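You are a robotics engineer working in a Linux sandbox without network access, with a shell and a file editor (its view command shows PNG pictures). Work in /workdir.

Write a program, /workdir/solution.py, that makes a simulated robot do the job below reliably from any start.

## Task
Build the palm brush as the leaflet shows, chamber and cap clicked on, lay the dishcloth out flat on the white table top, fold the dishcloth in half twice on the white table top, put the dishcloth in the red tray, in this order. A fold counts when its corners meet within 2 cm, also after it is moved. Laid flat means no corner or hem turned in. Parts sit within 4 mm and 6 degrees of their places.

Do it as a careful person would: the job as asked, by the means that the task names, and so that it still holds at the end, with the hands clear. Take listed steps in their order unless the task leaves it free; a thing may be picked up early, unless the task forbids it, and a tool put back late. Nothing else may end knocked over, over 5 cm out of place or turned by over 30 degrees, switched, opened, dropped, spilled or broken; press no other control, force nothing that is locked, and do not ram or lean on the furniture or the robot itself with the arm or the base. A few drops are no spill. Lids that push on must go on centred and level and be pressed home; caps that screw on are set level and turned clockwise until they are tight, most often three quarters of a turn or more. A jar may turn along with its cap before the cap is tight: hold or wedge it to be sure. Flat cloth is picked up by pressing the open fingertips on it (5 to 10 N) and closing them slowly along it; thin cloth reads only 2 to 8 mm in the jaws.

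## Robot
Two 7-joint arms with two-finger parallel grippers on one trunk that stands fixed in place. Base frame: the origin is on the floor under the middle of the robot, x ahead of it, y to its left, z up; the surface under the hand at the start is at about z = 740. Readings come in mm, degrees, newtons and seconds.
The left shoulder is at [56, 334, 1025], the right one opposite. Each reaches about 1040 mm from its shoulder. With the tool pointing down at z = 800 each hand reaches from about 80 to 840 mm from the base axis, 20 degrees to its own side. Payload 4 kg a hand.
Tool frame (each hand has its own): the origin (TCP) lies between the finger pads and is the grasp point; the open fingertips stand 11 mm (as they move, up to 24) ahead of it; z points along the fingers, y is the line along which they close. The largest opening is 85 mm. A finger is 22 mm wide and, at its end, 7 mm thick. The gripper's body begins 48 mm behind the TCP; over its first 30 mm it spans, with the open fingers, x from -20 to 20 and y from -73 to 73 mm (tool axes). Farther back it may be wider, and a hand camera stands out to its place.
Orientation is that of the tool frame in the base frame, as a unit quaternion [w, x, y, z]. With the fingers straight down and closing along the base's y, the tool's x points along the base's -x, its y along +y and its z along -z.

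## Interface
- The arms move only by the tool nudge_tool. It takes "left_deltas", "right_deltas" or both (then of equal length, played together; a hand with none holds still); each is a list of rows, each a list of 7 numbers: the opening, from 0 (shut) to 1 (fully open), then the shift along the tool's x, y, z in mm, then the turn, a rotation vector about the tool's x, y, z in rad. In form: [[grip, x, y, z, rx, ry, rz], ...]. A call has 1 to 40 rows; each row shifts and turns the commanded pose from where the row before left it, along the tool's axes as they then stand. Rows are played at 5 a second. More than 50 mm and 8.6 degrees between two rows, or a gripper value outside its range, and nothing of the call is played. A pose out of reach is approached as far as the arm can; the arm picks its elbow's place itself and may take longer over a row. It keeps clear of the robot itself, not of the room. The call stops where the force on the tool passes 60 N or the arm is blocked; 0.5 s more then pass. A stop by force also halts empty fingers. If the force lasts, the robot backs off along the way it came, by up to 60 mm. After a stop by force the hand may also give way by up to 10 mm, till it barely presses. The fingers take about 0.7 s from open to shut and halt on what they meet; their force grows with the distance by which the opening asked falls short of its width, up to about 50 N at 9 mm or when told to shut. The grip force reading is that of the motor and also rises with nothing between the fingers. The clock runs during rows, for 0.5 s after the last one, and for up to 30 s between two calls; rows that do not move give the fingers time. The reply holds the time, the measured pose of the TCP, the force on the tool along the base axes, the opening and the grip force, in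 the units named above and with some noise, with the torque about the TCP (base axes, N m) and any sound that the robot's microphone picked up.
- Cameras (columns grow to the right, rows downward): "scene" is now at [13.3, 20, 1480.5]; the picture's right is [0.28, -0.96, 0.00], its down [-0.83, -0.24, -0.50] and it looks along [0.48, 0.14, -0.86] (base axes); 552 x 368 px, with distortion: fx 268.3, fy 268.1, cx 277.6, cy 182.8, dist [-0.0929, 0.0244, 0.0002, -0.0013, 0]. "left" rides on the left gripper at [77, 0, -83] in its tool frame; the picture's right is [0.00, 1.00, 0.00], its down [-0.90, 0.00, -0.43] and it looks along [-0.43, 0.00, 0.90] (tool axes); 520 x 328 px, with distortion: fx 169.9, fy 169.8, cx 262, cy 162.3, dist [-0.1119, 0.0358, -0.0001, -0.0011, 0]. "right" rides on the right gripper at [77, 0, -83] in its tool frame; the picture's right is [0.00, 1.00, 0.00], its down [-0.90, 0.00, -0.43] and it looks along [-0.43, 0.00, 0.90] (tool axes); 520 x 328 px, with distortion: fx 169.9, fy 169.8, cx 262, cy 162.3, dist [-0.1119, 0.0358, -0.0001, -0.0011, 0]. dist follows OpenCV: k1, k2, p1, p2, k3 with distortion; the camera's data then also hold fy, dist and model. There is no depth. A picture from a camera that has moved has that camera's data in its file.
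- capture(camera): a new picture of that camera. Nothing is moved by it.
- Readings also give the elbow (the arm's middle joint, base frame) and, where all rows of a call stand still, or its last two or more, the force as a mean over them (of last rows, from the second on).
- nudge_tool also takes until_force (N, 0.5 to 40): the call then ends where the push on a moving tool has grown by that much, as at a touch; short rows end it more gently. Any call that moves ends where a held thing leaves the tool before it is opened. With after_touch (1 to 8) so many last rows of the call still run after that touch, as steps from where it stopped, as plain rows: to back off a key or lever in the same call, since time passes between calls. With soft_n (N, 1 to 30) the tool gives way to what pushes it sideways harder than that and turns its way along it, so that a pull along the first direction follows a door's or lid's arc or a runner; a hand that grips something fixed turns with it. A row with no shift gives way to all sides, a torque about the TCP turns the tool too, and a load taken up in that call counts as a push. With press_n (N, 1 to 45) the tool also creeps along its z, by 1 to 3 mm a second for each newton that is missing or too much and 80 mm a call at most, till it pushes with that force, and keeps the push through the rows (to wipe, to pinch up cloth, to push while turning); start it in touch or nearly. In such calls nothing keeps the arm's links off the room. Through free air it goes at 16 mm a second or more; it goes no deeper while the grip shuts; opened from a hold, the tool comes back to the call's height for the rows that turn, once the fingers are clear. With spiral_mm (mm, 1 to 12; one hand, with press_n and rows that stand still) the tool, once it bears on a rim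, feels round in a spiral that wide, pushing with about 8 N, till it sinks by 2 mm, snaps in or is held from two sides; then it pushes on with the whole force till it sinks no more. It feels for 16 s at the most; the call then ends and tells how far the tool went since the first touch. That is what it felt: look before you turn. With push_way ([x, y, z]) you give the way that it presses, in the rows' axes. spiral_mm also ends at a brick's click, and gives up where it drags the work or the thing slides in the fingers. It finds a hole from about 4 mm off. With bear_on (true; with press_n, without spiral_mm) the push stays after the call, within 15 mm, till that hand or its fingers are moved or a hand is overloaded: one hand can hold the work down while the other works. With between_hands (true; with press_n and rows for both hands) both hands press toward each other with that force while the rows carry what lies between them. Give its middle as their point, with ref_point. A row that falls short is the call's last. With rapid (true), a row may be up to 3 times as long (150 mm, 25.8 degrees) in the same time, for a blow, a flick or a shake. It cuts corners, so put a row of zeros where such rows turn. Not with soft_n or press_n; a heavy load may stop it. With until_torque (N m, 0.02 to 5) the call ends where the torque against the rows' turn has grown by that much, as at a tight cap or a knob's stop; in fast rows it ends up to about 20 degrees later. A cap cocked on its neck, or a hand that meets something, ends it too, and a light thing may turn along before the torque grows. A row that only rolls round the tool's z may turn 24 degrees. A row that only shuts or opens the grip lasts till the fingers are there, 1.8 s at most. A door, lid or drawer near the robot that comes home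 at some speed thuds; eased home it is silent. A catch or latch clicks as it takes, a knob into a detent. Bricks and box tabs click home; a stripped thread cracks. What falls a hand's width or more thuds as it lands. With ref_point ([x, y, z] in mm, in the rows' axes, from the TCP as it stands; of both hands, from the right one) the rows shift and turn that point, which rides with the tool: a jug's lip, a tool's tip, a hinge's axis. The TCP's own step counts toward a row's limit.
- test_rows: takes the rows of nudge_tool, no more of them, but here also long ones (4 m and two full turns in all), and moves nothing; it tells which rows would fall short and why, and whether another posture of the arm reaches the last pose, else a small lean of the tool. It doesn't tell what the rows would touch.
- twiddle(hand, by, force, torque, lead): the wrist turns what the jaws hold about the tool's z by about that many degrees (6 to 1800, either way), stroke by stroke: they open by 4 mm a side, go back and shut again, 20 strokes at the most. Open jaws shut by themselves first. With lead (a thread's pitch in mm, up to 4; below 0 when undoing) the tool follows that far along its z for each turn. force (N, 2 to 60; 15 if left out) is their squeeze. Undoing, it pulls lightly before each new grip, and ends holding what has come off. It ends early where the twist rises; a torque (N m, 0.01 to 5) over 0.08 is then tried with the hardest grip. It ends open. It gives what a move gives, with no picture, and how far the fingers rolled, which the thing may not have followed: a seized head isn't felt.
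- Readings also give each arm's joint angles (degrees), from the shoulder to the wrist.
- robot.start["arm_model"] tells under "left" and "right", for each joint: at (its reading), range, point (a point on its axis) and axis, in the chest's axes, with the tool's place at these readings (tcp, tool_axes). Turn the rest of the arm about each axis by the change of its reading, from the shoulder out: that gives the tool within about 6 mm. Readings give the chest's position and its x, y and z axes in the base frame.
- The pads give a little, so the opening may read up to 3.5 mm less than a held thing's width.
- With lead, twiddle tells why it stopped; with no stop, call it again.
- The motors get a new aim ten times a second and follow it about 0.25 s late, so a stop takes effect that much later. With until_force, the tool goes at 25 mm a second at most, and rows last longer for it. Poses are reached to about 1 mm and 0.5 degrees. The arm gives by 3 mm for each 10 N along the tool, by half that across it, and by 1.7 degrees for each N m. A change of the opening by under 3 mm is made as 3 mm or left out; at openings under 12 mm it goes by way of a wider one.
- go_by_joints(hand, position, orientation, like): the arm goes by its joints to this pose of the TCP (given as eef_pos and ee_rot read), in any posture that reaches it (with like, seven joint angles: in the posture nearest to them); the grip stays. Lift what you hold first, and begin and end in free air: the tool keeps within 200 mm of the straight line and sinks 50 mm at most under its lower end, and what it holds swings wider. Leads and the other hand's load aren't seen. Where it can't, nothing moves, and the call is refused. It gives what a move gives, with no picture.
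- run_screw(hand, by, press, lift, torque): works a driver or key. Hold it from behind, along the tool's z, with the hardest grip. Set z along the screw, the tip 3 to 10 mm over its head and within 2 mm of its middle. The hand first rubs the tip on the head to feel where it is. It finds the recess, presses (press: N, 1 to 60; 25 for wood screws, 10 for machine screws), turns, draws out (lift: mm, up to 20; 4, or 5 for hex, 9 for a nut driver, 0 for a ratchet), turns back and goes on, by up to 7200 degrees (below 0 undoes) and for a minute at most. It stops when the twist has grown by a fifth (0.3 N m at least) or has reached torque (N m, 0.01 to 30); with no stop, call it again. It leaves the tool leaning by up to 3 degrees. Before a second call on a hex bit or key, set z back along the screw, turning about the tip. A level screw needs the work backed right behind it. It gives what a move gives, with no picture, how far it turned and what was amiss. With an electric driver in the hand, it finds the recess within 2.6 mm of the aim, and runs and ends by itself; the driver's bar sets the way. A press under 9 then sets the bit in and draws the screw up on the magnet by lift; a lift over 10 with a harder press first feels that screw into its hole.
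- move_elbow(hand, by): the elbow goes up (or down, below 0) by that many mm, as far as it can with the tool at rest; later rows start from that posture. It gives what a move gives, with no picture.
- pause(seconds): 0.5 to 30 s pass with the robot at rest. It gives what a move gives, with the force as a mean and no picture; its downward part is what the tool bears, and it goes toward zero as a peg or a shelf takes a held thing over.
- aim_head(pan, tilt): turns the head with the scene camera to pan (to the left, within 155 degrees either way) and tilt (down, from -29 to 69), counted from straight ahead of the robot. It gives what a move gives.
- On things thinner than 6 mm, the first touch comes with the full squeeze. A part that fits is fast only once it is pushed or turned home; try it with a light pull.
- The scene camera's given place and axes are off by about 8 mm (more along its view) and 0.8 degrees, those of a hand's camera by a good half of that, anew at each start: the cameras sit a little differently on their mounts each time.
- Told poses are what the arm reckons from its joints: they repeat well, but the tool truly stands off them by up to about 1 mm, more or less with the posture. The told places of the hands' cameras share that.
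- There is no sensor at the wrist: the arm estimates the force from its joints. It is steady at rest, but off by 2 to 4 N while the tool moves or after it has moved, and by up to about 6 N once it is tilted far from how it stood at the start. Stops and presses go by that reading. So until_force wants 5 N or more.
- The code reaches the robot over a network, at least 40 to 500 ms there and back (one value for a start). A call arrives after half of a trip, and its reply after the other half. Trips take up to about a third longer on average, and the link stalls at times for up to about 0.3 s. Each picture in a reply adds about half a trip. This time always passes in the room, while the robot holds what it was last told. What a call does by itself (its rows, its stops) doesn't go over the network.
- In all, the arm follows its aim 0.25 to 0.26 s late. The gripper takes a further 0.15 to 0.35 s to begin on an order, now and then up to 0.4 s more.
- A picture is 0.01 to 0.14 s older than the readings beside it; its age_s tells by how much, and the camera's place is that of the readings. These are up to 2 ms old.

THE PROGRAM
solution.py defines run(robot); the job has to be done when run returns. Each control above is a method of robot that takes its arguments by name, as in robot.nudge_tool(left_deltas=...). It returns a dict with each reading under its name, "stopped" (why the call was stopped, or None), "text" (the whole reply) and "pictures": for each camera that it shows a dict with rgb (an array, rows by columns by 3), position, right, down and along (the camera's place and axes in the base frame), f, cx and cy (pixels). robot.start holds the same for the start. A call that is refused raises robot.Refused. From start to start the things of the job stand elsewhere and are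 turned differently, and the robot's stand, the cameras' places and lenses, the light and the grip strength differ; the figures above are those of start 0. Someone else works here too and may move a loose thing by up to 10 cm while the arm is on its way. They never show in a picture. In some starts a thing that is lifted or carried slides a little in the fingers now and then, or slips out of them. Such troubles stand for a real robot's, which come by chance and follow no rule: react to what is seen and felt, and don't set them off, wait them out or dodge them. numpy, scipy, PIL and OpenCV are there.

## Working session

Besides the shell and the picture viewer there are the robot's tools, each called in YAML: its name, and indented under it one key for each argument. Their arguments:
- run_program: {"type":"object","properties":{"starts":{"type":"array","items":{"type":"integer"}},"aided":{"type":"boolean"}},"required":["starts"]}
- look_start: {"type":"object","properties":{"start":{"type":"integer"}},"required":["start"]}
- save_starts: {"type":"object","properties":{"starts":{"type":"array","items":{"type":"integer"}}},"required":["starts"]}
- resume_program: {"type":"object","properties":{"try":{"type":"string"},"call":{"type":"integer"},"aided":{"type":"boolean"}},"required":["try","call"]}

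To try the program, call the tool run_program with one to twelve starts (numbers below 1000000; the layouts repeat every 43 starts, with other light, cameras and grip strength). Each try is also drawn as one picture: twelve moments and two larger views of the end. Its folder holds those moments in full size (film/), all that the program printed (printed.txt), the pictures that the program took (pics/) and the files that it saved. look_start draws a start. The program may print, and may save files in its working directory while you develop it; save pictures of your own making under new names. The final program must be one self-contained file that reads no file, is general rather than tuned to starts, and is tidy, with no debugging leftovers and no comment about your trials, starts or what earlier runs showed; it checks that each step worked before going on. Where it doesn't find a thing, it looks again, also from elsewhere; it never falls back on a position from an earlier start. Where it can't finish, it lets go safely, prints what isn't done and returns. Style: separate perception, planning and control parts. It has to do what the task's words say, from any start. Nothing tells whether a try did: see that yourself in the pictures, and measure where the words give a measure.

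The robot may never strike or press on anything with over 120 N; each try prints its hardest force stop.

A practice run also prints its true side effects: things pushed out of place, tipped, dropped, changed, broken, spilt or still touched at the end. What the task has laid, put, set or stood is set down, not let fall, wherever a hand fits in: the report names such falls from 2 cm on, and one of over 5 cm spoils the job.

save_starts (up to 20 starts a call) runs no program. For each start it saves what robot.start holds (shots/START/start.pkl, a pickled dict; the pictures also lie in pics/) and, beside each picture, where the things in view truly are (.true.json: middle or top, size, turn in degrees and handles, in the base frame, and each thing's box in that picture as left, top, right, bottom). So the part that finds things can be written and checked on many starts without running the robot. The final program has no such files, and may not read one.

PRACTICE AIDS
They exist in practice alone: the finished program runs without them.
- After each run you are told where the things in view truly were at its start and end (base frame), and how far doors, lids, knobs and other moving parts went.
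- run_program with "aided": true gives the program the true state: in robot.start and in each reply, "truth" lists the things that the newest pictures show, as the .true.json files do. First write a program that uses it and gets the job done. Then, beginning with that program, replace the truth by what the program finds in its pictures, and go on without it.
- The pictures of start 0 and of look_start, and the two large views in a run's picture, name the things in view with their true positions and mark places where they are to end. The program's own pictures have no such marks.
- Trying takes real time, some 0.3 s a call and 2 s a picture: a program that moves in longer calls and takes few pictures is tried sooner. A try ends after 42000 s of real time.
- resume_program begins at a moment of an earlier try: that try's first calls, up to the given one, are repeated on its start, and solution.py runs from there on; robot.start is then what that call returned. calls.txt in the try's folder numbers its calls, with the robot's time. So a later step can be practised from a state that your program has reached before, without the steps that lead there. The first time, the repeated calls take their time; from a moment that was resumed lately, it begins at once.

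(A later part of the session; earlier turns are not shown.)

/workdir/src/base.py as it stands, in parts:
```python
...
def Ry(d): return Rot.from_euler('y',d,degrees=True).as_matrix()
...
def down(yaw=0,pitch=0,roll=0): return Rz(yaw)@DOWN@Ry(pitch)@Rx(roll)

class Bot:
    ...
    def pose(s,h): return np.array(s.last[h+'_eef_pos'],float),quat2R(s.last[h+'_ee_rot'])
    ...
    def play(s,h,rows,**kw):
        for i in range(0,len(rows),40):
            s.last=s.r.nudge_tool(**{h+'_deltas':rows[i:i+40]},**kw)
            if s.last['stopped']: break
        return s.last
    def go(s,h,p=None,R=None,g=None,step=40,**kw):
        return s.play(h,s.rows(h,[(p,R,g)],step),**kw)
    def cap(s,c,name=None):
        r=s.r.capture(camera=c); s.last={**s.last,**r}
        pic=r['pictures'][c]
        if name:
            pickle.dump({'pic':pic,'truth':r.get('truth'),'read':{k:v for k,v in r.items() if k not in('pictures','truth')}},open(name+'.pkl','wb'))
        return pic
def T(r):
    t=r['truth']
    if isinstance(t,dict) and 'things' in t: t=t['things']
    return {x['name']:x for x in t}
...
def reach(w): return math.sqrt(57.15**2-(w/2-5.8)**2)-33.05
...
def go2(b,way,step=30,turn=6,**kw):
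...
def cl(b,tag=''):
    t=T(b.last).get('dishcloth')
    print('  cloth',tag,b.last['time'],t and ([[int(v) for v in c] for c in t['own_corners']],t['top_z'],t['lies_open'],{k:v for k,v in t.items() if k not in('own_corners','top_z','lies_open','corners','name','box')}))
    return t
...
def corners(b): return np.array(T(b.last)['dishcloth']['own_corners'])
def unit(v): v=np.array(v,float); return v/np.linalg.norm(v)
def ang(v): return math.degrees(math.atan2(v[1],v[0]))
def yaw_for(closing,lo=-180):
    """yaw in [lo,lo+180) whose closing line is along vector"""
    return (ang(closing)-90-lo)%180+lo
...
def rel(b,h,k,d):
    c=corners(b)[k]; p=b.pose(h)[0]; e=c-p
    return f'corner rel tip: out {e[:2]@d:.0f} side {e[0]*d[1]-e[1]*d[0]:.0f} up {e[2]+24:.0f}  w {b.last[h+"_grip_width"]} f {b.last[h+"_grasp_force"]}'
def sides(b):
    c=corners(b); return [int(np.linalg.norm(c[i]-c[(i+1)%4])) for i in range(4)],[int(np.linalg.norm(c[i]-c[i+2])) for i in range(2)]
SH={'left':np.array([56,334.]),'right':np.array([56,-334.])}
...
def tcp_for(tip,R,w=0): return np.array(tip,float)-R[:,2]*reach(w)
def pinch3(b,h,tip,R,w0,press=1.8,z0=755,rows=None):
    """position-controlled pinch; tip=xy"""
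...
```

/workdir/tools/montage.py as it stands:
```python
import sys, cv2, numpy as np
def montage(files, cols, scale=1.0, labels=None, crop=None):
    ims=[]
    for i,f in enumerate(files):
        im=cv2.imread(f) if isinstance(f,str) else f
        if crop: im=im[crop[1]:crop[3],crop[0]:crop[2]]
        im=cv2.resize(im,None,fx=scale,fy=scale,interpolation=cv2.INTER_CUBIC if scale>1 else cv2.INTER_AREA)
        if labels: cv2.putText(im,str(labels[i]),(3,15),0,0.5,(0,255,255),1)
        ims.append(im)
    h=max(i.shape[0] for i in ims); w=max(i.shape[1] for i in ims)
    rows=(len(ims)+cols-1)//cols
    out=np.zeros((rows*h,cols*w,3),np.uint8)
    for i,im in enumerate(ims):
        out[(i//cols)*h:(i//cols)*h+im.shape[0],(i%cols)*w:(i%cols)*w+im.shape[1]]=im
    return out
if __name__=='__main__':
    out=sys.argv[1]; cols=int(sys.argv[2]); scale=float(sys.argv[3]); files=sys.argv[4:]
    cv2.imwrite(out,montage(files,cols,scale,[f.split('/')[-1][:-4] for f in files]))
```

resume_program:
  try: "009_start0"
  call: 66
  aided: true

```text
start 0: the program ran to its end; ended at 376 s after 108 calls; force stops 0; side effects: none; picture: runs/013_start0/film.png
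truly, at the start (base frame, mm): drip dish middle [632.0, 100.0, 756.0], turned -81.0 degrees; drain grid middle [664.0, 226.0, 748.0], turned 148.0 degrees; bristle head middle [649.0, 331.0, 758.0], turned 83.0 degrees; soap chamber middle [654.0, -25.0, 759.0], turned 49.0 degrees; push cap middle [566.0, 310.0, 750.0], turned -161.0 degrees; dishcloth middle [612.0, -258.0, 759.0], its own corners [[576.0, -238.0, 741.0], [589.0, -326.0, 741.0], [721.0, -338.0, 741.0], [642.0, -118.0, 741.0]], 34% lying open; white table top top [660.0, 200.0, 740.0], turned 90.0 degrees; set tray top [409.0, 113.0, 744.0], turned -95.0 degrees; rose soap middle [420.0, 365.0, 749.0], turned -95.0 degrees; sandal soap middle [505.0, 365.0, 749.0], turned -81.0 degrees; sampler box right side middle [472.0, 464.0, 741.0], turned to -0.0 degrees (shut 90.0, open 0.0); red tray middle [409.0, 113.0, 754.0], turned -95.0 degrees; sampler box right front ear middle [382.0, 464.0, 741.0], turned to -0.0 degrees (shut 90.0, open 0.0); sampler box right back ear middle [561.0, 464.0, 741.0], turned to 0.0 degrees (shut 90.0, open 0.0); sampler box right lid wing middle [648.0, 475.0, 741.0], turned to 0.0 degrees (shut 90.0, open 0.0); sampler box middle [472.0, 570.0, 741.0], turned -90.0 degrees
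truly, at the end (base frame, mm): drip dish middle [632.0, 100.0, 756.0], turned -81.0 degrees; drain grid middle [664.0, 226.0, 748.0], turned 148.0 degrees; bristle head middle [649.0, 331.0, 758.0], turned 83.0 degrees; soap chamber middle [654.0, -25.0, 759.0], turned 49.0 degrees; push cap middle [566.0, 310.0, 750.0], turned -161.0 degrees; dishcloth middle [457.0, -310.0, 741.0], its own corners [[323.0, -156.0, 741.0], [305.0, -433.0, 741.0], [587.0, -467.0, 741.0], [602.0, -183.0, 758.0]], 99% lying open; white table top top [660.0, 200.0, 740.0], turned 90.0 degrees; set tray top [409.0, 113.0, 744.0], turned -95.0 degrees; sweeper cover middle [630.0, -630.0, 757.0], turned -90.0 degrees; red tray middle [409.0, 113.0, 754.0], turned -95.0 degrees; dust pan middle [755.0, -630.0, 756.0], turned -90.0 degrees; rose soap middle [420.0, 365.0, 749.0], turned -95.0 degrees; sandal soap middle [505.0, 365.0, 749.0], turned -81.0 degrees; dust pan middle [825.0, -630.0, 756.0], turned -90.0 degrees; sampler box right side middle [472.0, 464.0, 741.0], turned to -0.0 degrees (shut 90.0, open 0.0); sampler box right front ear middle [382.0, 464.0, 741.0], turned to -0.0 degrees (shut 90.0, open 0.0)
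truly, parts that move: sampler box right side turns from 90 (shut) to 0 (open) degrees: -0 at the start, -0 to -0 on the way, -0 at the end; sampler box right front ear turns from 90 (shut) to 0 (open) degrees: -0 at the start, -0 to -0 on the way, -0 at the end; sampler box right back ear turns from 90 (shut) to 0 (open) degrees: 0 at the start, 0 to 0 on the way, 0 at the end; sampler box right lid wing turns from 90 (shut) to 0 (open) degrees: 0 at the start, 0 to 0 on the way, 0 at the end
0 diag 30 45 0 tip741.7 F4.6 t4.4  | corner rel tip: out 1 side 2 up -1  w 1.7 f 49.4 sides [295, 274] -> [287, 270] top 758.0
1 diag 30 45 0 tip741.6 F4.9 t13.0  | corner rel tip: out 1 side -0 up 0  w 2.4 f 9.3 sides [295, 287] -> [290, 285] top 757.0
2 diag 30 45 0 tip741.5 F4.1 t8.7  | corner rel tip: out 0 side 2 up -1  w 1.9 f 6.0 sides [272, 290] -> [266, 285] top 757.0
0 diag 24 45 0 tip741.3 F5.0 t9.6  | corner rel tip: out 0 side 1 up -1  w 1.7 f 49.7 sides [285, 278] -> [282, 280] top 756.0
1 diag 24 45 0 tip741.6 F5.0 t13.1  | corner rel tip: out 1 side -1 up -1  w 2.9 f 7.9 sides [285, 282] -> [284, 282] top 757.0
2 diag 24 45 0 tip741.8 F2.4 t8.6  | corner rel tip: out 1 side -0 up -1  w 1.9 f 6.0 sides [280, 284] -> [278, 282] top 758.0
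0 e1 25 40 10 tip741.7 F4.9 t4.0  | corner rel tip: out -0 side -7 up 11  w 1.7 f 50.3 sides [282, 279] -> [282, 281] top 758.0
1 e1 25 40 10 tip741.8 F4.3 t8.3  | corner rel tip: out 1 side -4 up -1  w 2.9 f 9.4 sides [285, 282] -> [280, 283] top 759.0
2 e1 25 40 10 tip741.5 F4.8 t8.0  | corner rel tip: out 1 side -8 up -1  w 2.9 f 8.9 sides [281, 280] -> [274, 285] top 758.0
0 e2 35 50 10 tip741.5 F5.1 t14.1  | corner rel tip: out 1 side 10 up 0  w 1.9 f 49.6 sides [285, 281] -> [287, 275] top 758.0
1 e2 35 50 10 tip741.7 F5.8 t8.8  | corner rel tip: out 1 side 10 up 15  w 2.4 f 9.2 sides [285, 287] -> [289, 274] top 759.0
2 e2 35 50 10 tip741.7 F4.1 t18.3  | corner rel tip: out 0 side 15 up 0  w 1.9 f 50.0 sides [278, 289] -> [284, 284] top 758.0
```

```bash
cd /workdir
d=runs/013_start0; python3 -c "
import sys,glob; sys.path.insert(0,'tools')
from montage import *
f=sorted(glob.glob('$d/pics/*.png'))[-12:]
cv2.imwrite('v/a.png',montage(f,6,1.6,crop=(170,70,360,220)))
"
```

```text
(no output)
```

View /workdir/v/a.png

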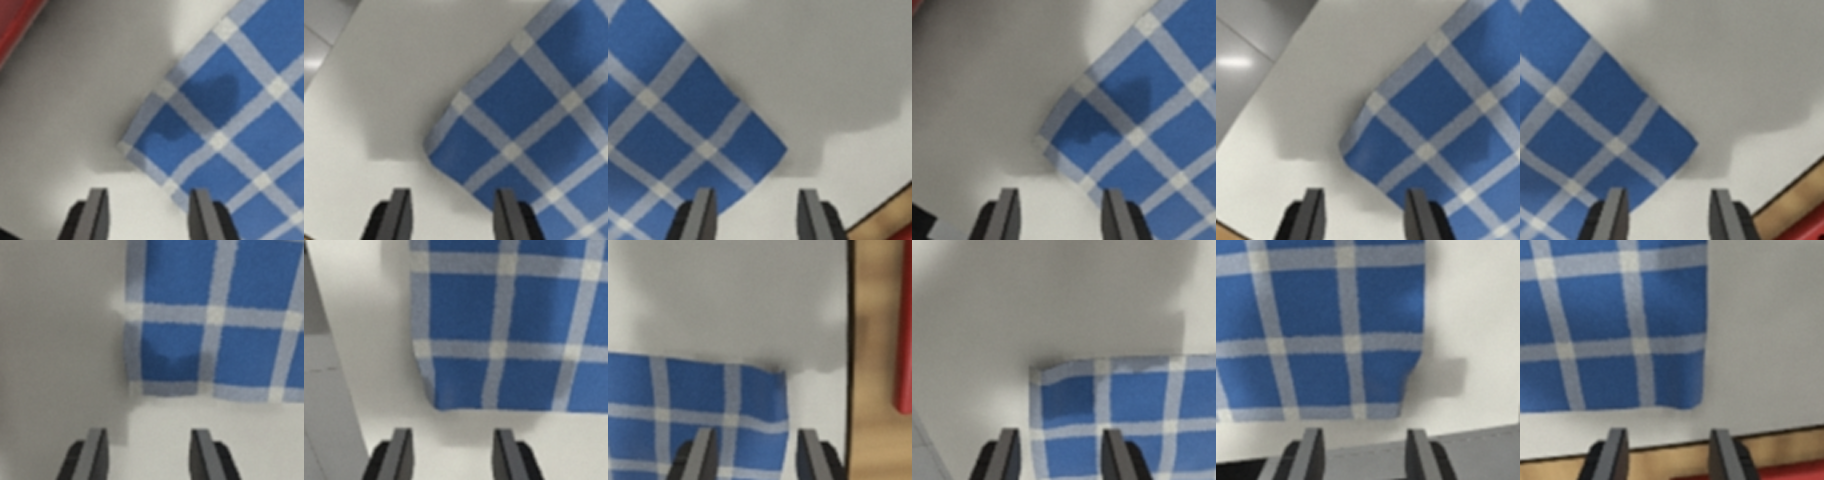

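```bash
cd /workdir; cat >> src/base.py <<'EOF'
def tipof(b,h,w=0):
    p,R=b.pose(h); return p+R[:,2]*reach(w)
def lean_for(h,xy,d,lim=705):
    """orientation closing along d, pitched only as needed for reach"""
    lo=-200 if h=='right' else -215
    R=down(yaw_for(d,lo)); v=np.array(xy[:2])-SH[h]; x=R[:2,0]
    for a in range(0,45,2):
        for s in (1,-1):
            S=R@Ry(s*a)
            if np.linalg.norm(v-310*S[:2,2])<=lim: return S
    return S
def diag(c,k): return unit(unit(c[k]-c[(k+1)%4])+unit(c[k]-c[k-1]))
def tips(d):
    return {h:(tcp_for(v[0],v[1]),v[1],v[2] if len(v)>2 else None) for h,v in d.items()}
def gap(b,i,j): c=corners(b); return [int(x) for x in c[i]-c[j]]
EOF
cat > src/exp11.py <<'EOF'
def run(robot):
    b=Bot(robot)
    t=T(robot.start)['dishcloth']
    c=np.array(t['own_corners'])[:,:2]; m=np.array(t['centre'][:2])
    robot.aim_head(pan=-25,tilt=55)
    D={'right':unit(c[2]-m),'left':unit(unit(c[3]-m)+[.5,0])}; K={'right':2,'left':3}
    P={h:c[K[h]]-D[h]*(28-22) for h in K}; R={h:lean_for(h,P[h],D[h]) for h in K}
    go2(b,tips({h:([*P[h],850],R[h],44/85) for h in K}))
    for h in K: print(h,pinch3(b,h,P[h],R[h],44),rel(b,h,K[h],D[h]))
    go2(b,tips({h:([*P[h],850],R[h]) for h in K}))
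    x0=330; yc=-280
    R={'right':lean_for('right',[x0+290,yc-130],[1,-1]),'left':lean_for('left',[x0+290,yc+130],[1,1])}
    def W(x,z,s): return tips({'right':([x,yc-s/2,z],R['right']),'left':([x,yc+s/2,z],R['left'])})
    s=240
    go2(b,W(500,1050,s)); go2(b,W(x0-20,1050,s))
    f0=b.last['right_wrist_force'][1]-b.last['left_wrist_force'][1]
    while s<290:
        s+=5; go2(b,W(x0-20,1050,s)); f=b.last['right_wrist_force'][1]-b.last['left_wrist_force'][1]; print(s,f-f0,sides(b))
        if f-f0>6: break
    s-=5
    go2(b,[W(x0-10,1030,s),W(x0+130,885,s)],step=20); cl(b)
    go2(b,[W(x0+255,760,s),W(x0+280,744,s)],step=15); cl(b)
    go2(b,{h:(None,None,35/85) for h in K}); cl(b)
    go2(b,W(x0+280,820,s)); cl(b); print(sides(b)); b.cap('scene')
    # fold
    c=corners(b)[:,:2]
    D={h:diag(c,K[h]) for h in K}; P={h:c[K[h]]-D[h]*(28-22) for h in K}; R={h:lean_for(h,P[h],D[h]) for h in K}
    go2(b,tips({h:([*P[h],800],R[h],44/85) for h in K}))
    for h in K: b.cap(h)
    for h in K: print(h,pinch3(b,h,P[h],R[h],44),rel(b,h,K[h],D[h]))
    print(sides(b)); b.cap('scene')
EOF
cat src/base.py src/exp11.py > solution.py
```

```text
(no output)
```

run_program:
  starts: [0]
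  aided: true

```text
start 0: the program ran to its end; ended at 87 s after 36 calls; force stops 0; side effects: dish cloth is still touched; picture: runs/014_start0/film.png
truly, at the start (base frame, mm): drip dish middle [632.0, 100.0, 756.0], turned -81.0 degrees; drain grid middle [664.0, 226.0, 748.0], turned 148.0 degrees; bristle head middle [649.0, 331.0, 758.0], turned 83.0 degrees; soap chamber middle [654.0, -25.0, 759.0], turned 49.0 degrees; push cap middle [566.0, 310.0, 750.0], turned -161.0 degrees; dishcloth middle [612.0, -258.0, 759.0], its own corners [[576.0, -238.0, 741.0], [589.0, -326.0, 741.0], [721.0, -338.0, 741.0], [642.0, -118.0, 741.0]], 34% lying open; white table top top [660.0, 200.0, 740.0], turned 90.0 degrees; set tray top [409.0, 113.0, 744.0], turned -95.0 degrees; rose soap middle [420.0, 365.0, 749.0], turned -95.0 degrees; sandal soap middle [505.0, 365.0, 749.0], turned -81.0 degrees; sampler box right side middle [472.0, 464.0, 741.0], turned to -0.0 degrees (shut 90.0, open 0.0); red tray middle [409.0, 113.0, 754.0], turned -95.0 degrees; sampler box right front ear middle [382.0, 464.0, 741.0], turned to -0.0 degrees (shut 90.0, open 0.0); sampler box right back ear middle [561.0, 464.0, 741.0], turned to 0.0 degrees (shut 90.0, open 0.0); sampler box right lid wing middle [648.0, 475.0, 741.0], turned to 0.0 degrees (shut 90.0, open 0.0); sampler box middle [472.0, 570.0, 741.0], turned -90.0 degrees
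truly, at the end (base frame, mm): drip dish middle [632.0, 100.0, 756.0], turned -81.0 degrees; drain grid middle [664.0, 226.0, 748.0], turned 148.0 degrees; soap chamber middle [654.0, -25.0, 759.0], turned 49.0 degrees; push cap middle [566.0, 310.0, 750.0], turned -161.0 degrees; dishcloth middle [450.0, -153.0, 748.0], its own corners [[380.0, -63.0, 741.0], [460.0, -243.0, 741.0], [411.0, -131.0, 741.0], [617.0, -136.0, 741.0]], 36% lying open; white table top top [660.0, 200.0, 740.0], turned 90.0 degrees; set tray top [409.0, 113.0, 744.0], turned -95.0 degrees; red tray middle [409.0, 113.0, 754.0], turned -95.0 degrees; brush leaflet middle [925.0, 38.0, 873.0], turned -96.0 degrees
truly, parts that move: sampler box right side turns from 90 (shut) to 0 (open) degrees: -0 at the start, -0 to -0 on the way, -0 at the end; sampler box right front ear turns from 90 (shut) to 0 (open) degrees: -0 at the start, -0 to -0 on the way, -0 at the end; sampler box right back ear turns from 90 (shut) to 0 (open) degrees: 0 at the start, 0 to 0 on the way, 0 at the end; sampler box right lid wing turns from 90 (shut) to 0 (open) degrees: 0 at the start, 0 to 0 on the way, 0 at the end
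right tip741.9 F3.0 t13.0  corner rel tip: out 3 side -2 up -0  w 1.9 f 0.3
left tip742.6 F2.0 t13.1  corner rel tip: out 0 side 1 up -1  w 2.9 f 4.9
245 0.8 ([163, 165, 251, 262], [53, 344])
250 -0.29999999999999993 ([160, 166, 250, 261], [53, 344])
255 0.29999999999999993 ([162, 166, 251, 262], [54, 345])
260 0.7000000000000001 ([164, 166, 251, 263], [53, 346])
265 0.4 ([166, 169, 250, 262], [53, 345])
270 -0.29999999999999993 ([166, 169, 250, 262], [54, 346])
275 0.0 ([166, 170, 250, 263], [54, 347])
280 0.9 ([167, 173, 250, 263], [53, 347])
285 2.3 ([168, 172, 250, 263], [53, 348])
290 0.9 ([169, 175, 251, 263], [54, 348])
  cloth  57.2 ([[346, -117, 744], [422, -254, 741], [345, -152, 752], [460, -137, 883]], 895.0, 0.29, {'centre': [392.0, -162.0, 769.0]})
  cloth  60.6 ([[405, -88, 741], [475, -250, 741], [402, -137, 757], [610, -136, 741]], 777.0, 0.39, {'centre': [464.0, -160.0, 751.0]})
  cloth  62.0 ([[396, -68, 741], [475, -250, 741], [401, -137, 759], [612, -134, 741]], 776.0, 0.38, {'centre': [462.0, -161.0, 751.0]})
  cloth  63.2 ([[395, -68, 741], [475, -250, 741], [401, -137, 759], [616, -133, 741]], 776.0, 0.39, {'centre': [463.0, -160.0, 751.0]})
([198, 136, 215, 230], [71, 183])
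  ! 65.5 ['left hand out of reach, approached as far as the arm can: row 4 (row 4: joint 7 at its end (1 is at the shoulder); short by 1.0 mm and 4.0 degrees)']
right tip743.7 F4.5 t8.9  corner rel tip: out 1 side 9 up -2  w 4.8 f 8.7
left tip804.1 F-0.4 t3.9  corner rel tip: out 7 side 14 up -62  w 0.0 f 40.3
([196, 122, 206, 247], [74, 189])
```

```bash
cd /workdir
cat > src/exp12.py <<'EOF'
def wf(b,h): return f"[{b.last['time']-b.t0:.1f}s w{b.last[h+'_grip_width']} f{b.last[h+'_grasp_force']} Fz{b.last[h+'_wrist_force'][2]}]"
def trial(b,k,ws,press,a=28,w0=44):
    h='right'
    c=corners(b)[:,:2]; d=diag(c,k)
    R=down(yaw_for(d,-190)); xy=c[k]-d*(a-w0/2)
    b.go(h,[*xy,800],R,w0/85)
    b.go(h,tcp_for([*xy,750],R,w0),R)
    b.go(h,tcp_for([*xy,734],R,w0),R,step=4,until_force=5); b.t0=b.last['time']; s=wf(b,h)
    rr=[[w0/85,0,0,press,0,0,0]]; wp=w0
    for w in ws:
        rr.append([w/85,0,0,float(reach(wp)-reach(w)),0,0,0]); wp=w
    b.play(h,rr); s+=wf(b,h)
    b.play(h,[[wp/85,0,0,-press-1.5,0,0,0]]); s+=wf(b,h)
    b.play(h,[[0,0,0,0,0,0,0]]); s+=wf(b,h); b.grip[h]=0
    b.go(h,[*(xy-d*25),830],R,step=15); s+=' | '+rel(b,h,k,d)
    b.go(h,[*(xy+d*6),769],R,step=15)
    b.go(h,None,None,35/85)
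    b.go(h,[*(xy+d*6),810],R)
    c2=corners(b); print(k,ws,press,s,'sides',[int(np.linalg.norm(c[k]-c[j])) for j in((k+1)%4,k-1)],'->',[int(np.linalg.norm(c2[k]-c2[j])) for j in((k+1)%4,k-1)])
def run(robot):
    b=Bot(robot)
    for v in (([4],1.5),([30,16,4],1.0),([30,16,5],0.3),([24,7],1.5)):
        for k in (1,2,0): trial(b,k,*v)
EOF
cat src/base.py src/exp12.py > solution.py
```

```text
(no output)
```

resume_program:
  try: "009_start0"
  call: 66
  aided: true

```text
start 0: the program ran to its end; ended at 321 s after 120 calls; force stops 0; side effects: none; picture: runs/015_start0/film.png
truly, at the start (base frame, mm): drip dish middle [632.0, 100.0, 756.0], turned -81.0 degrees; drain grid middle [664.0, 226.0, 748.0], turned 148.0 degrees; bristle head middle [649.0, 331.0, 758.0], turned 83.0 degrees; soap chamber middle [654.0, -25.0, 759.0], turned 49.0 degrees; push cap middle [566.0, 310.0, 750.0], turned -161.0 degrees; dishcloth middle [612.0, -258.0, 759.0], its own corners [[576.0, -238.0, 741.0], [589.0, -326.0, 741.0], [721.0, -338.0, 741.0], [642.0, -118.0, 741.0]], 34% lying open; white table top top [660.0, 200.0, 740.0], turned 90.0 degrees; set tray top [409.0, 113.0, 744.0], turned -95.0 degrees; rose soap middle [420.0, 365.0, 749.0], turned -95.0 degrees; sandal soap middle [505.0, 365.0, 749.0], turned -81.0 degrees; sampler box right side middle [472.0, 464.0, 741.0], turned to -0.0 degrees (shut 90.0, open 0.0); red tray middle [409.0, 113.0, 754.0], turned -95.0 degrees; sampler box right front ear middle [382.0, 464.0, 741.0], turned to -0.0 degrees (shut 90.0, open 0.0); sampler box right back ear middle [561.0, 464.0, 741.0], turned to 0.0 degrees (shut 90.0, open 0.0); sampler box right lid wing middle [648.0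, 475.0, 741.0], turned to 0.0 degrees (shut 90.0, open 0.0); sampler box middle [472.0, 570.0, 741.0], turned -90.0 degrees
truly, at the end (base frame, mm): drip dish middle [632.0, 100.0, 756.0], turned -81.0 degrees; drain grid middle [664.0, 226.0, 748.0], turned 148.0 degrees; bristle head middle [649.0, 331.0, 758.0], turned 83.0 degrees; soap chamber middle [654.0, -25.0, 759.0], turned 49.0 degrees; push cap middle [566.0, 310.0, 750.0], turned -161.0 degrees; dishcloth middle [479.0, -298.0, 741.0], its own corners [[346.0, -144.0, 747.0], [334.0, -420.0, 741.0], [611.0, -454.0, 742.0], [624.0, -173.0, 759.0]], 98% lying open; white table top top [660.0, 200.0, 740.0], turned 90.0 degrees; set tray top [409.0, 113.0, 744.0], turned -95.0 degrees; red tray middle [409.0, 113.0, 754.0], turned -95.0 degrees; rose soap middle [420.0, 365.0, 749.0], turned -95.0 degrees; sandal soap middle [505.0, 365.0, 749.0], turned -81.0 degrees; sampler box right side middle [472.0, 464.0, 741.0], turned to -0.0 degrees (shut 90.0, open 0.0); sampler box right front ear middle [382.0, 464.0, 741.0], turned to -0.0 degrees (shut 90.0, open 0.0); sampler box right back ear middle [561.0, 464.0, 741.0], turned to 0.0 degrees (shut 90.0, open 0.0); sampler box right lid wing middle [648.0, 475.0, 741.0], turned to 0.0 degrees (shut 90.0, open 0.0)
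truly, parts that move: sampler box right side turns from 90 (shut) to 0 (open) degrees: -0 at the start, -0 to -0 on the way, -0 at the end; sampler box right front ear turns from 90 (shut) to 0 (open) degrees: -0 at the start, -0 to -0 on the way, -0 at the end; sampler box right back ear turns from 90 (shut) to 0 (open) degrees: 0 at the start, 0 to 0 on the way, 0 at the end; sampler box right lid wing turns from 90 (shut) to 0 (open) degrees: 0 at the start, 0 to 0 on the way, 0 at the end
1 [4] 1.5 [0.0s w43.9 f0.5 Fz1.3][1.5s w4.1 f1.8 Fz2.9][2.3s w4.1 f0.1 Fz-1.8][3.5s w1.7 f50.3 Fz-0.6] | corner rel tip: out 0 side -0 up -0  w 1.7 f 50.4 sides [294, 295] -> [289, 289]
2 [4] 1.5 [0.0s w43.7 f0.5 Fz2.6][1.6s w4.1 f0.9 Fz2.1][2.4s w3.6 f0.4 Fz0.6][3.8s w1.9 f49.7 Fz0.4] | corner rel tip: out -0 side 0 up -1  w 1.9 f 49.8 sides [268, 289] -> [262, 283]
0 [4] 1.5 [0.0s w43.7 f0.6 Fz2.3][1.5s w3.6 f0.7 Fz3.8][2.3s w3.6 f0.3 Fz-2.1][3.9s w1.7 f49.8 Fz-2.2] | corner rel tip: out 0 side 2 up -1  w 1.7 f 49.7 sides [289, 273] -> [275, 263]
1 [30, 16, 4] 1.0 [0.0s w42.5 f0.0 Fz0.5][2.7s w3.6 f0.8 Fz3.5][3.5s w3.6 f0.2 Fz1.3][4.8s w1.7 f49.8 Fz-1.9] | corner rel tip: out 1 side 0 up -1  w 1.7 f 50.1 sides [285, 275] -> [281, 273]
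2 [30, 16, 4] 1.0 [0.0s w43.7 f0.3 Fz1.9][7.3s w4.3 f0.7 Fz2.8][8.2s w4.3 f0.6 Fz-1.9][9.4s w1.7 f49.2 Fz-0.9] | corner rel tip: out 0 side 1 up -0  w 1.7 f 49.2 sides [267, 281] -> [265, 280]
0 [30, 16, 4] 1.0 [0.0s w43.7 f0.0 Fz1.2][2.5s w4.1 f0.0 Fz2.1][3.3s w4.1 f0.5 Fz-0.7][4.5s w1.7 f49.5 Fz-0.6] | corner rel tip: out 0 side -7 up 14  w 1.7 f 50.1 sides [275, 269] -> [281, 278]
1 [30, 16, 5] 0.3 [0.0s w42.7 f0.1 Fz1.6][7.5s w4.3 f0.1 Fz2.2][8.3s w4.3 f0.0 Fz-0.3][9.6s w1.7 f49.7 Fz-0.3] | corner rel tip: out 1 side 1 up -1  w 1.7 f 49.4 sides [279, 281] -> [280, 281]
2 [30, 16, 5] 0.3 [0.0s w43.7 f0.4 Fz1.7][11.1s w5.3 f0.1 Fz-0.2][11.9s w5.3 f0.0 Fz-2.3][13.3s w1.7 f49.9 Fz-1.6] | corner rel tip: out 0 side 0 up -1  w 1.7 f 49.7 sides [270, 280] -> [268, 280]
0 [30, 16, 5] 0.3 [0.0s w43.7 f0.2 Fz1.0][7.7s w10.1 f1.8 Fz3.0][9.2s w5.3 f0.0 Fz-0.8][10.4s w1.7 f28.6 Fz-0.8] | corner rel tip: out 0 side -7 up 10  w 1.7 f 29.6 sides [283, 279] -> [274, 279]
1 [24, 7] 1.5 [0.0s w44.9 f0.5 Fz0.2][1.7s w6.5 f1.0 Fz4.8][2.4s w6.0 f0.6 Fz-1.0][3.9s w1.9 f48.5 Fz-0.9] | corner rel tip: out 1 side 0 up -0  w 1.9 f 48.6 sides [280, 274] -> [277, 275]
2 [24, 7] 1.5 [0.0s w44.4 f0.2 Fz0.8][1.8s w6.7 f1.5 Fz3.7][2.6s w6.5 f0.2 Fz-1.5][4.0s w1.7 f42.3 Fz-1.6] | corner rel tip: out 0 side 2 up -1  w 1.7 f 42.2 sides [278, 277] -> [279, 277]
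0 [24, 7] 1.5 [0.0s w44.9 f0.5 Fz0.5][2.8s w7.9 f0.1 Fz1.3][3.6s w7.9 f0.1 Fz-0.7][5.0s w1.7 f50.2 Fz-0.4] | corner rel tip: out 0 side -1 up 19  w 1.7 f 50.3 sides [276, 277] -> [276, 279]
```

```bash
cd /workdir
cat >> src/base.py <<'EOF'
def pinch3(b,h,tip,R,w0,press=1.5,z0=752):
    b.go(h,tcp_for([*tip,z0],R,w0),R,w0/85)
    b.go(h,tcp_for([*tip,732],R,w0),R,step=4,until_force=5)
    zt=tipof(b,h,w0)[2]; up=R.T@[0,0,1.]
    rr=[[w0/85,*map(float,-up*press),0,0,0]]; wp=w0
    for w in ([24,4.5] if w0<50 else [w0-20,24,4.5]):
        rr.append([w/85,0,0,float(reach(wp)-reach(w)),0,0,0]); wp=w
    b.play(h,rr)
    b.play(h,[[wp/85,*map(float,up*(press+1.5)),0,0,0]])
    b.play(h,[[0,0,0,0,0,0,0]]); b.grip[h]=0
    return f"tip{zt:.1f} j7 {b.last[h+'_joint angles'][6]}"
def lean_for(h,xy,d,lim=705):
    v=np.array(xy[:2])-SH[h]; az=ang(v)
    lo=az-178 if h=='right' else az-8
    R=down(yaw_for(d,lo))
    for a in range(0,45,2):
        for s in (1,-1):
            S=R@Ry(s*a)
            if np.linalg.norm(v-310*S[:2,2])<=lim: return S
    return S
EOF
sed -i "s/'left':unit(unit(c\[3\]-m)+\[.5,0\])/'left':unit(unit(c[3]-m)+[.3,0])/; s/yc+130\],\[1,1\])/yc+130],[1,1.3])/; s/D={h:diag(c,K\[h\]) for h in K};/D={h:diag(c,K[h]) for h in K}; D['left']=unit(D['left']+[0,.2]);/" src/exp11.py; cat src/base.py src/exp11.py > solution.py
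```

```text
(no output)
```

run_program:
  starts: [0]
  aided: true

```text
start 0: the program ran to its end; ended at 67 s after 44 calls; force stops 0; side effects: dish cloth is still touched; picture: runs/016_start0/film.png
truly, at the start (base frame, mm): drip dish middle [632.0, 100.0, 756.0], turned -81.0 degrees; drain grid middle [664.0, 226.0, 748.0], turned 148.0 degrees; bristle head middle [649.0, 331.0, 758.0], turned 83.0 degrees; soap chamber middle [654.0, -25.0, 759.0], turned 49.0 degrees; push cap middle [566.0, 310.0, 750.0], turned -161.0 degrees; dishcloth middle [612.0, -258.0, 759.0], its own corners [[576.0, -238.0, 741.0], [589.0, -326.0, 741.0], [721.0, -338.0, 741.0], [642.0, -118.0, 741.0]], 34% lying open; white table top top [660.0, 200.0, 740.0], turned 90.0 degrees; set tray top [409.0, 113.0, 744.0], turned -95.0 degrees; rose soap middle [420.0, 365.0, 749.0], turned -95.0 degrees; sandal soap middle [505.0, 365.0, 749.0], turned -81.0 degrees; sampler box right side middle [472.0, 464.0, 741.0], turned to -0.0 degrees (shut 90.0, open 0.0); red tray middle [409.0, 113.0, 754.0], turned -95.0 degrees; sampler box right front ear middle [382.0, 464.0, 741.0], turned to -0.0 degrees (shut 90.0, open 0.0); sampler box right back ear middle [561.0, 464.0, 741.0], turned to 0.0 degrees (shut 90.0, open 0.0); sampler box right lid wing middle [648.0, 475.0, 741.0], turned to 0.0 degrees (shut 90.0, open 0.0); sampler box middle [472.0, 570.0, 741.0], turned -90.0 degrees
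truly, at the end (base frame, mm): drip dish middle [632.0, 100.0, 756.0], turned -81.0 degrees; drain grid middle [664.0, 226.0, 748.0], turned 148.0 degrees; bristle head middle [649.0, 331.0, 758.0], turned 83.0 degrees; soap chamber middle [654.0, -25.0, 759.0], turned 49.0 degrees; push cap middle [566.0, 310.0, 750.0], turned -161.0 degrees; dishcloth middle [621.0, -254.0, 755.0], its own corners [[577.0, -235.0, 741.0], [591.0, -326.0, 741.0], [736.0, -349.0, 742.0], [667.0, -90.0, 741.0]], 50% lying open; white table top top [660.0, 200.0, 740.0], turned 90.0 degrees; set tray top [409.0, 113.0, 744.0], turned -95.0 degrees; dust pan middle [755.0, -630.0, 756.0], turned -90.0 degrees; dust pan middle [825.0, -630.0, 756.0], turned -90.0 degrees; sweeper cover middle [630.0, -630.0, 757.0], turned -90.0 degrees; brush leaflet middle [925.0, 38.0, 873.0], turned -96.0 degrees; red tray middle [409.0, 113.0, 754.0], turned -95.0 degrees
truly, parts that move: sampler box right side turns from 90 (shut) to 0 (open) degrees: -0 at the start, -0 to -0 on the way, -0 at the end; sampler box right front ear turns from 90 (shut) to 0 (open) degrees: -0 at the start, -0 to -0 on the way, -0 at the end; sampler box right back ear turns from 90 (shut) to 0 (open) degrees: 0 at the start, 0 to 0 on the way, 0 at the end; sampler box right lid wing turns from 90 (shut) to 0 (open) degrees: 0 at the start, 0 to 0 on the way, 0 at the end
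right tip741.6 j7 57.0 corner rel tip: out 21 side -1 up -2  w 0.0 f 40.0
left tip743.2 j7 151.2 corner rel tip: out 27 side 2 up -4  w 0.0 f 40.2
245 0.30000000000000004 ([88, 151, 270, 156], [200, 232])
250 1.0 ([88, 151, 270, 156], [200, 232])
255 0.6000000000000001 ([88, 151, 270, 156], [200, 232])
260 1.1 ([88, 151, 270, 156], [200, 232])
265 -0.6000000000000001 ([88, 151, 270, 156], [200, 232])
270 1.3 ([88, 151, 270, 156], [200, 232])
275 1.4000000000000001 ([88, 151, 270, 156], [200, 232])
280 -0.6000000000000001 ([88, 151, 270, 156], [200, 232])
285 0.29999999999999993 ([88, 151, 270, 156], [200, 232])
290 1.4000000000000001 ([88, 151, 270, 156], [200, 232])
  cloth  46.1 ([[576, -237, 741], [590, -324, 741], [739, -354, 741], [650, -99, 741]], 802.0, 0.44, {'centre': [619.0, -255.0, 757.0]})
  cloth  49.5 ([[576, -237, 741], [590, -324, 741], [739, -354, 741], [650, -99, 741]], 802.0, 0.44, {'centre': [619.0, -255.0, 757.0]})
  cloth  50.9 ([[576, -237, 741], [590, -324, 741], [739, -354, 741], [650, -99, 741]], 802.0, 0.44, {'centre': [619.0, -255.0, 757.0]})
  cloth  52.2 ([[576, -237, 741], [590, -324, 741], [739, -354, 741], [650, -99, 741]], 802.0, 0.44, {'centre': [619.0, -255.0, 757.0]})
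([88, 151, 270, 156], [200, 232])
right tip741.6 j7 54.3 corner rel tip: out 0 side -1 up -1  w 1.7 f 49.8
left tip743.2 j7 129.9 corner rel tip: out 16 side 19 up -4  w 0.0 f 36.9
([92, 146, 268, 170], [195, 247])
```

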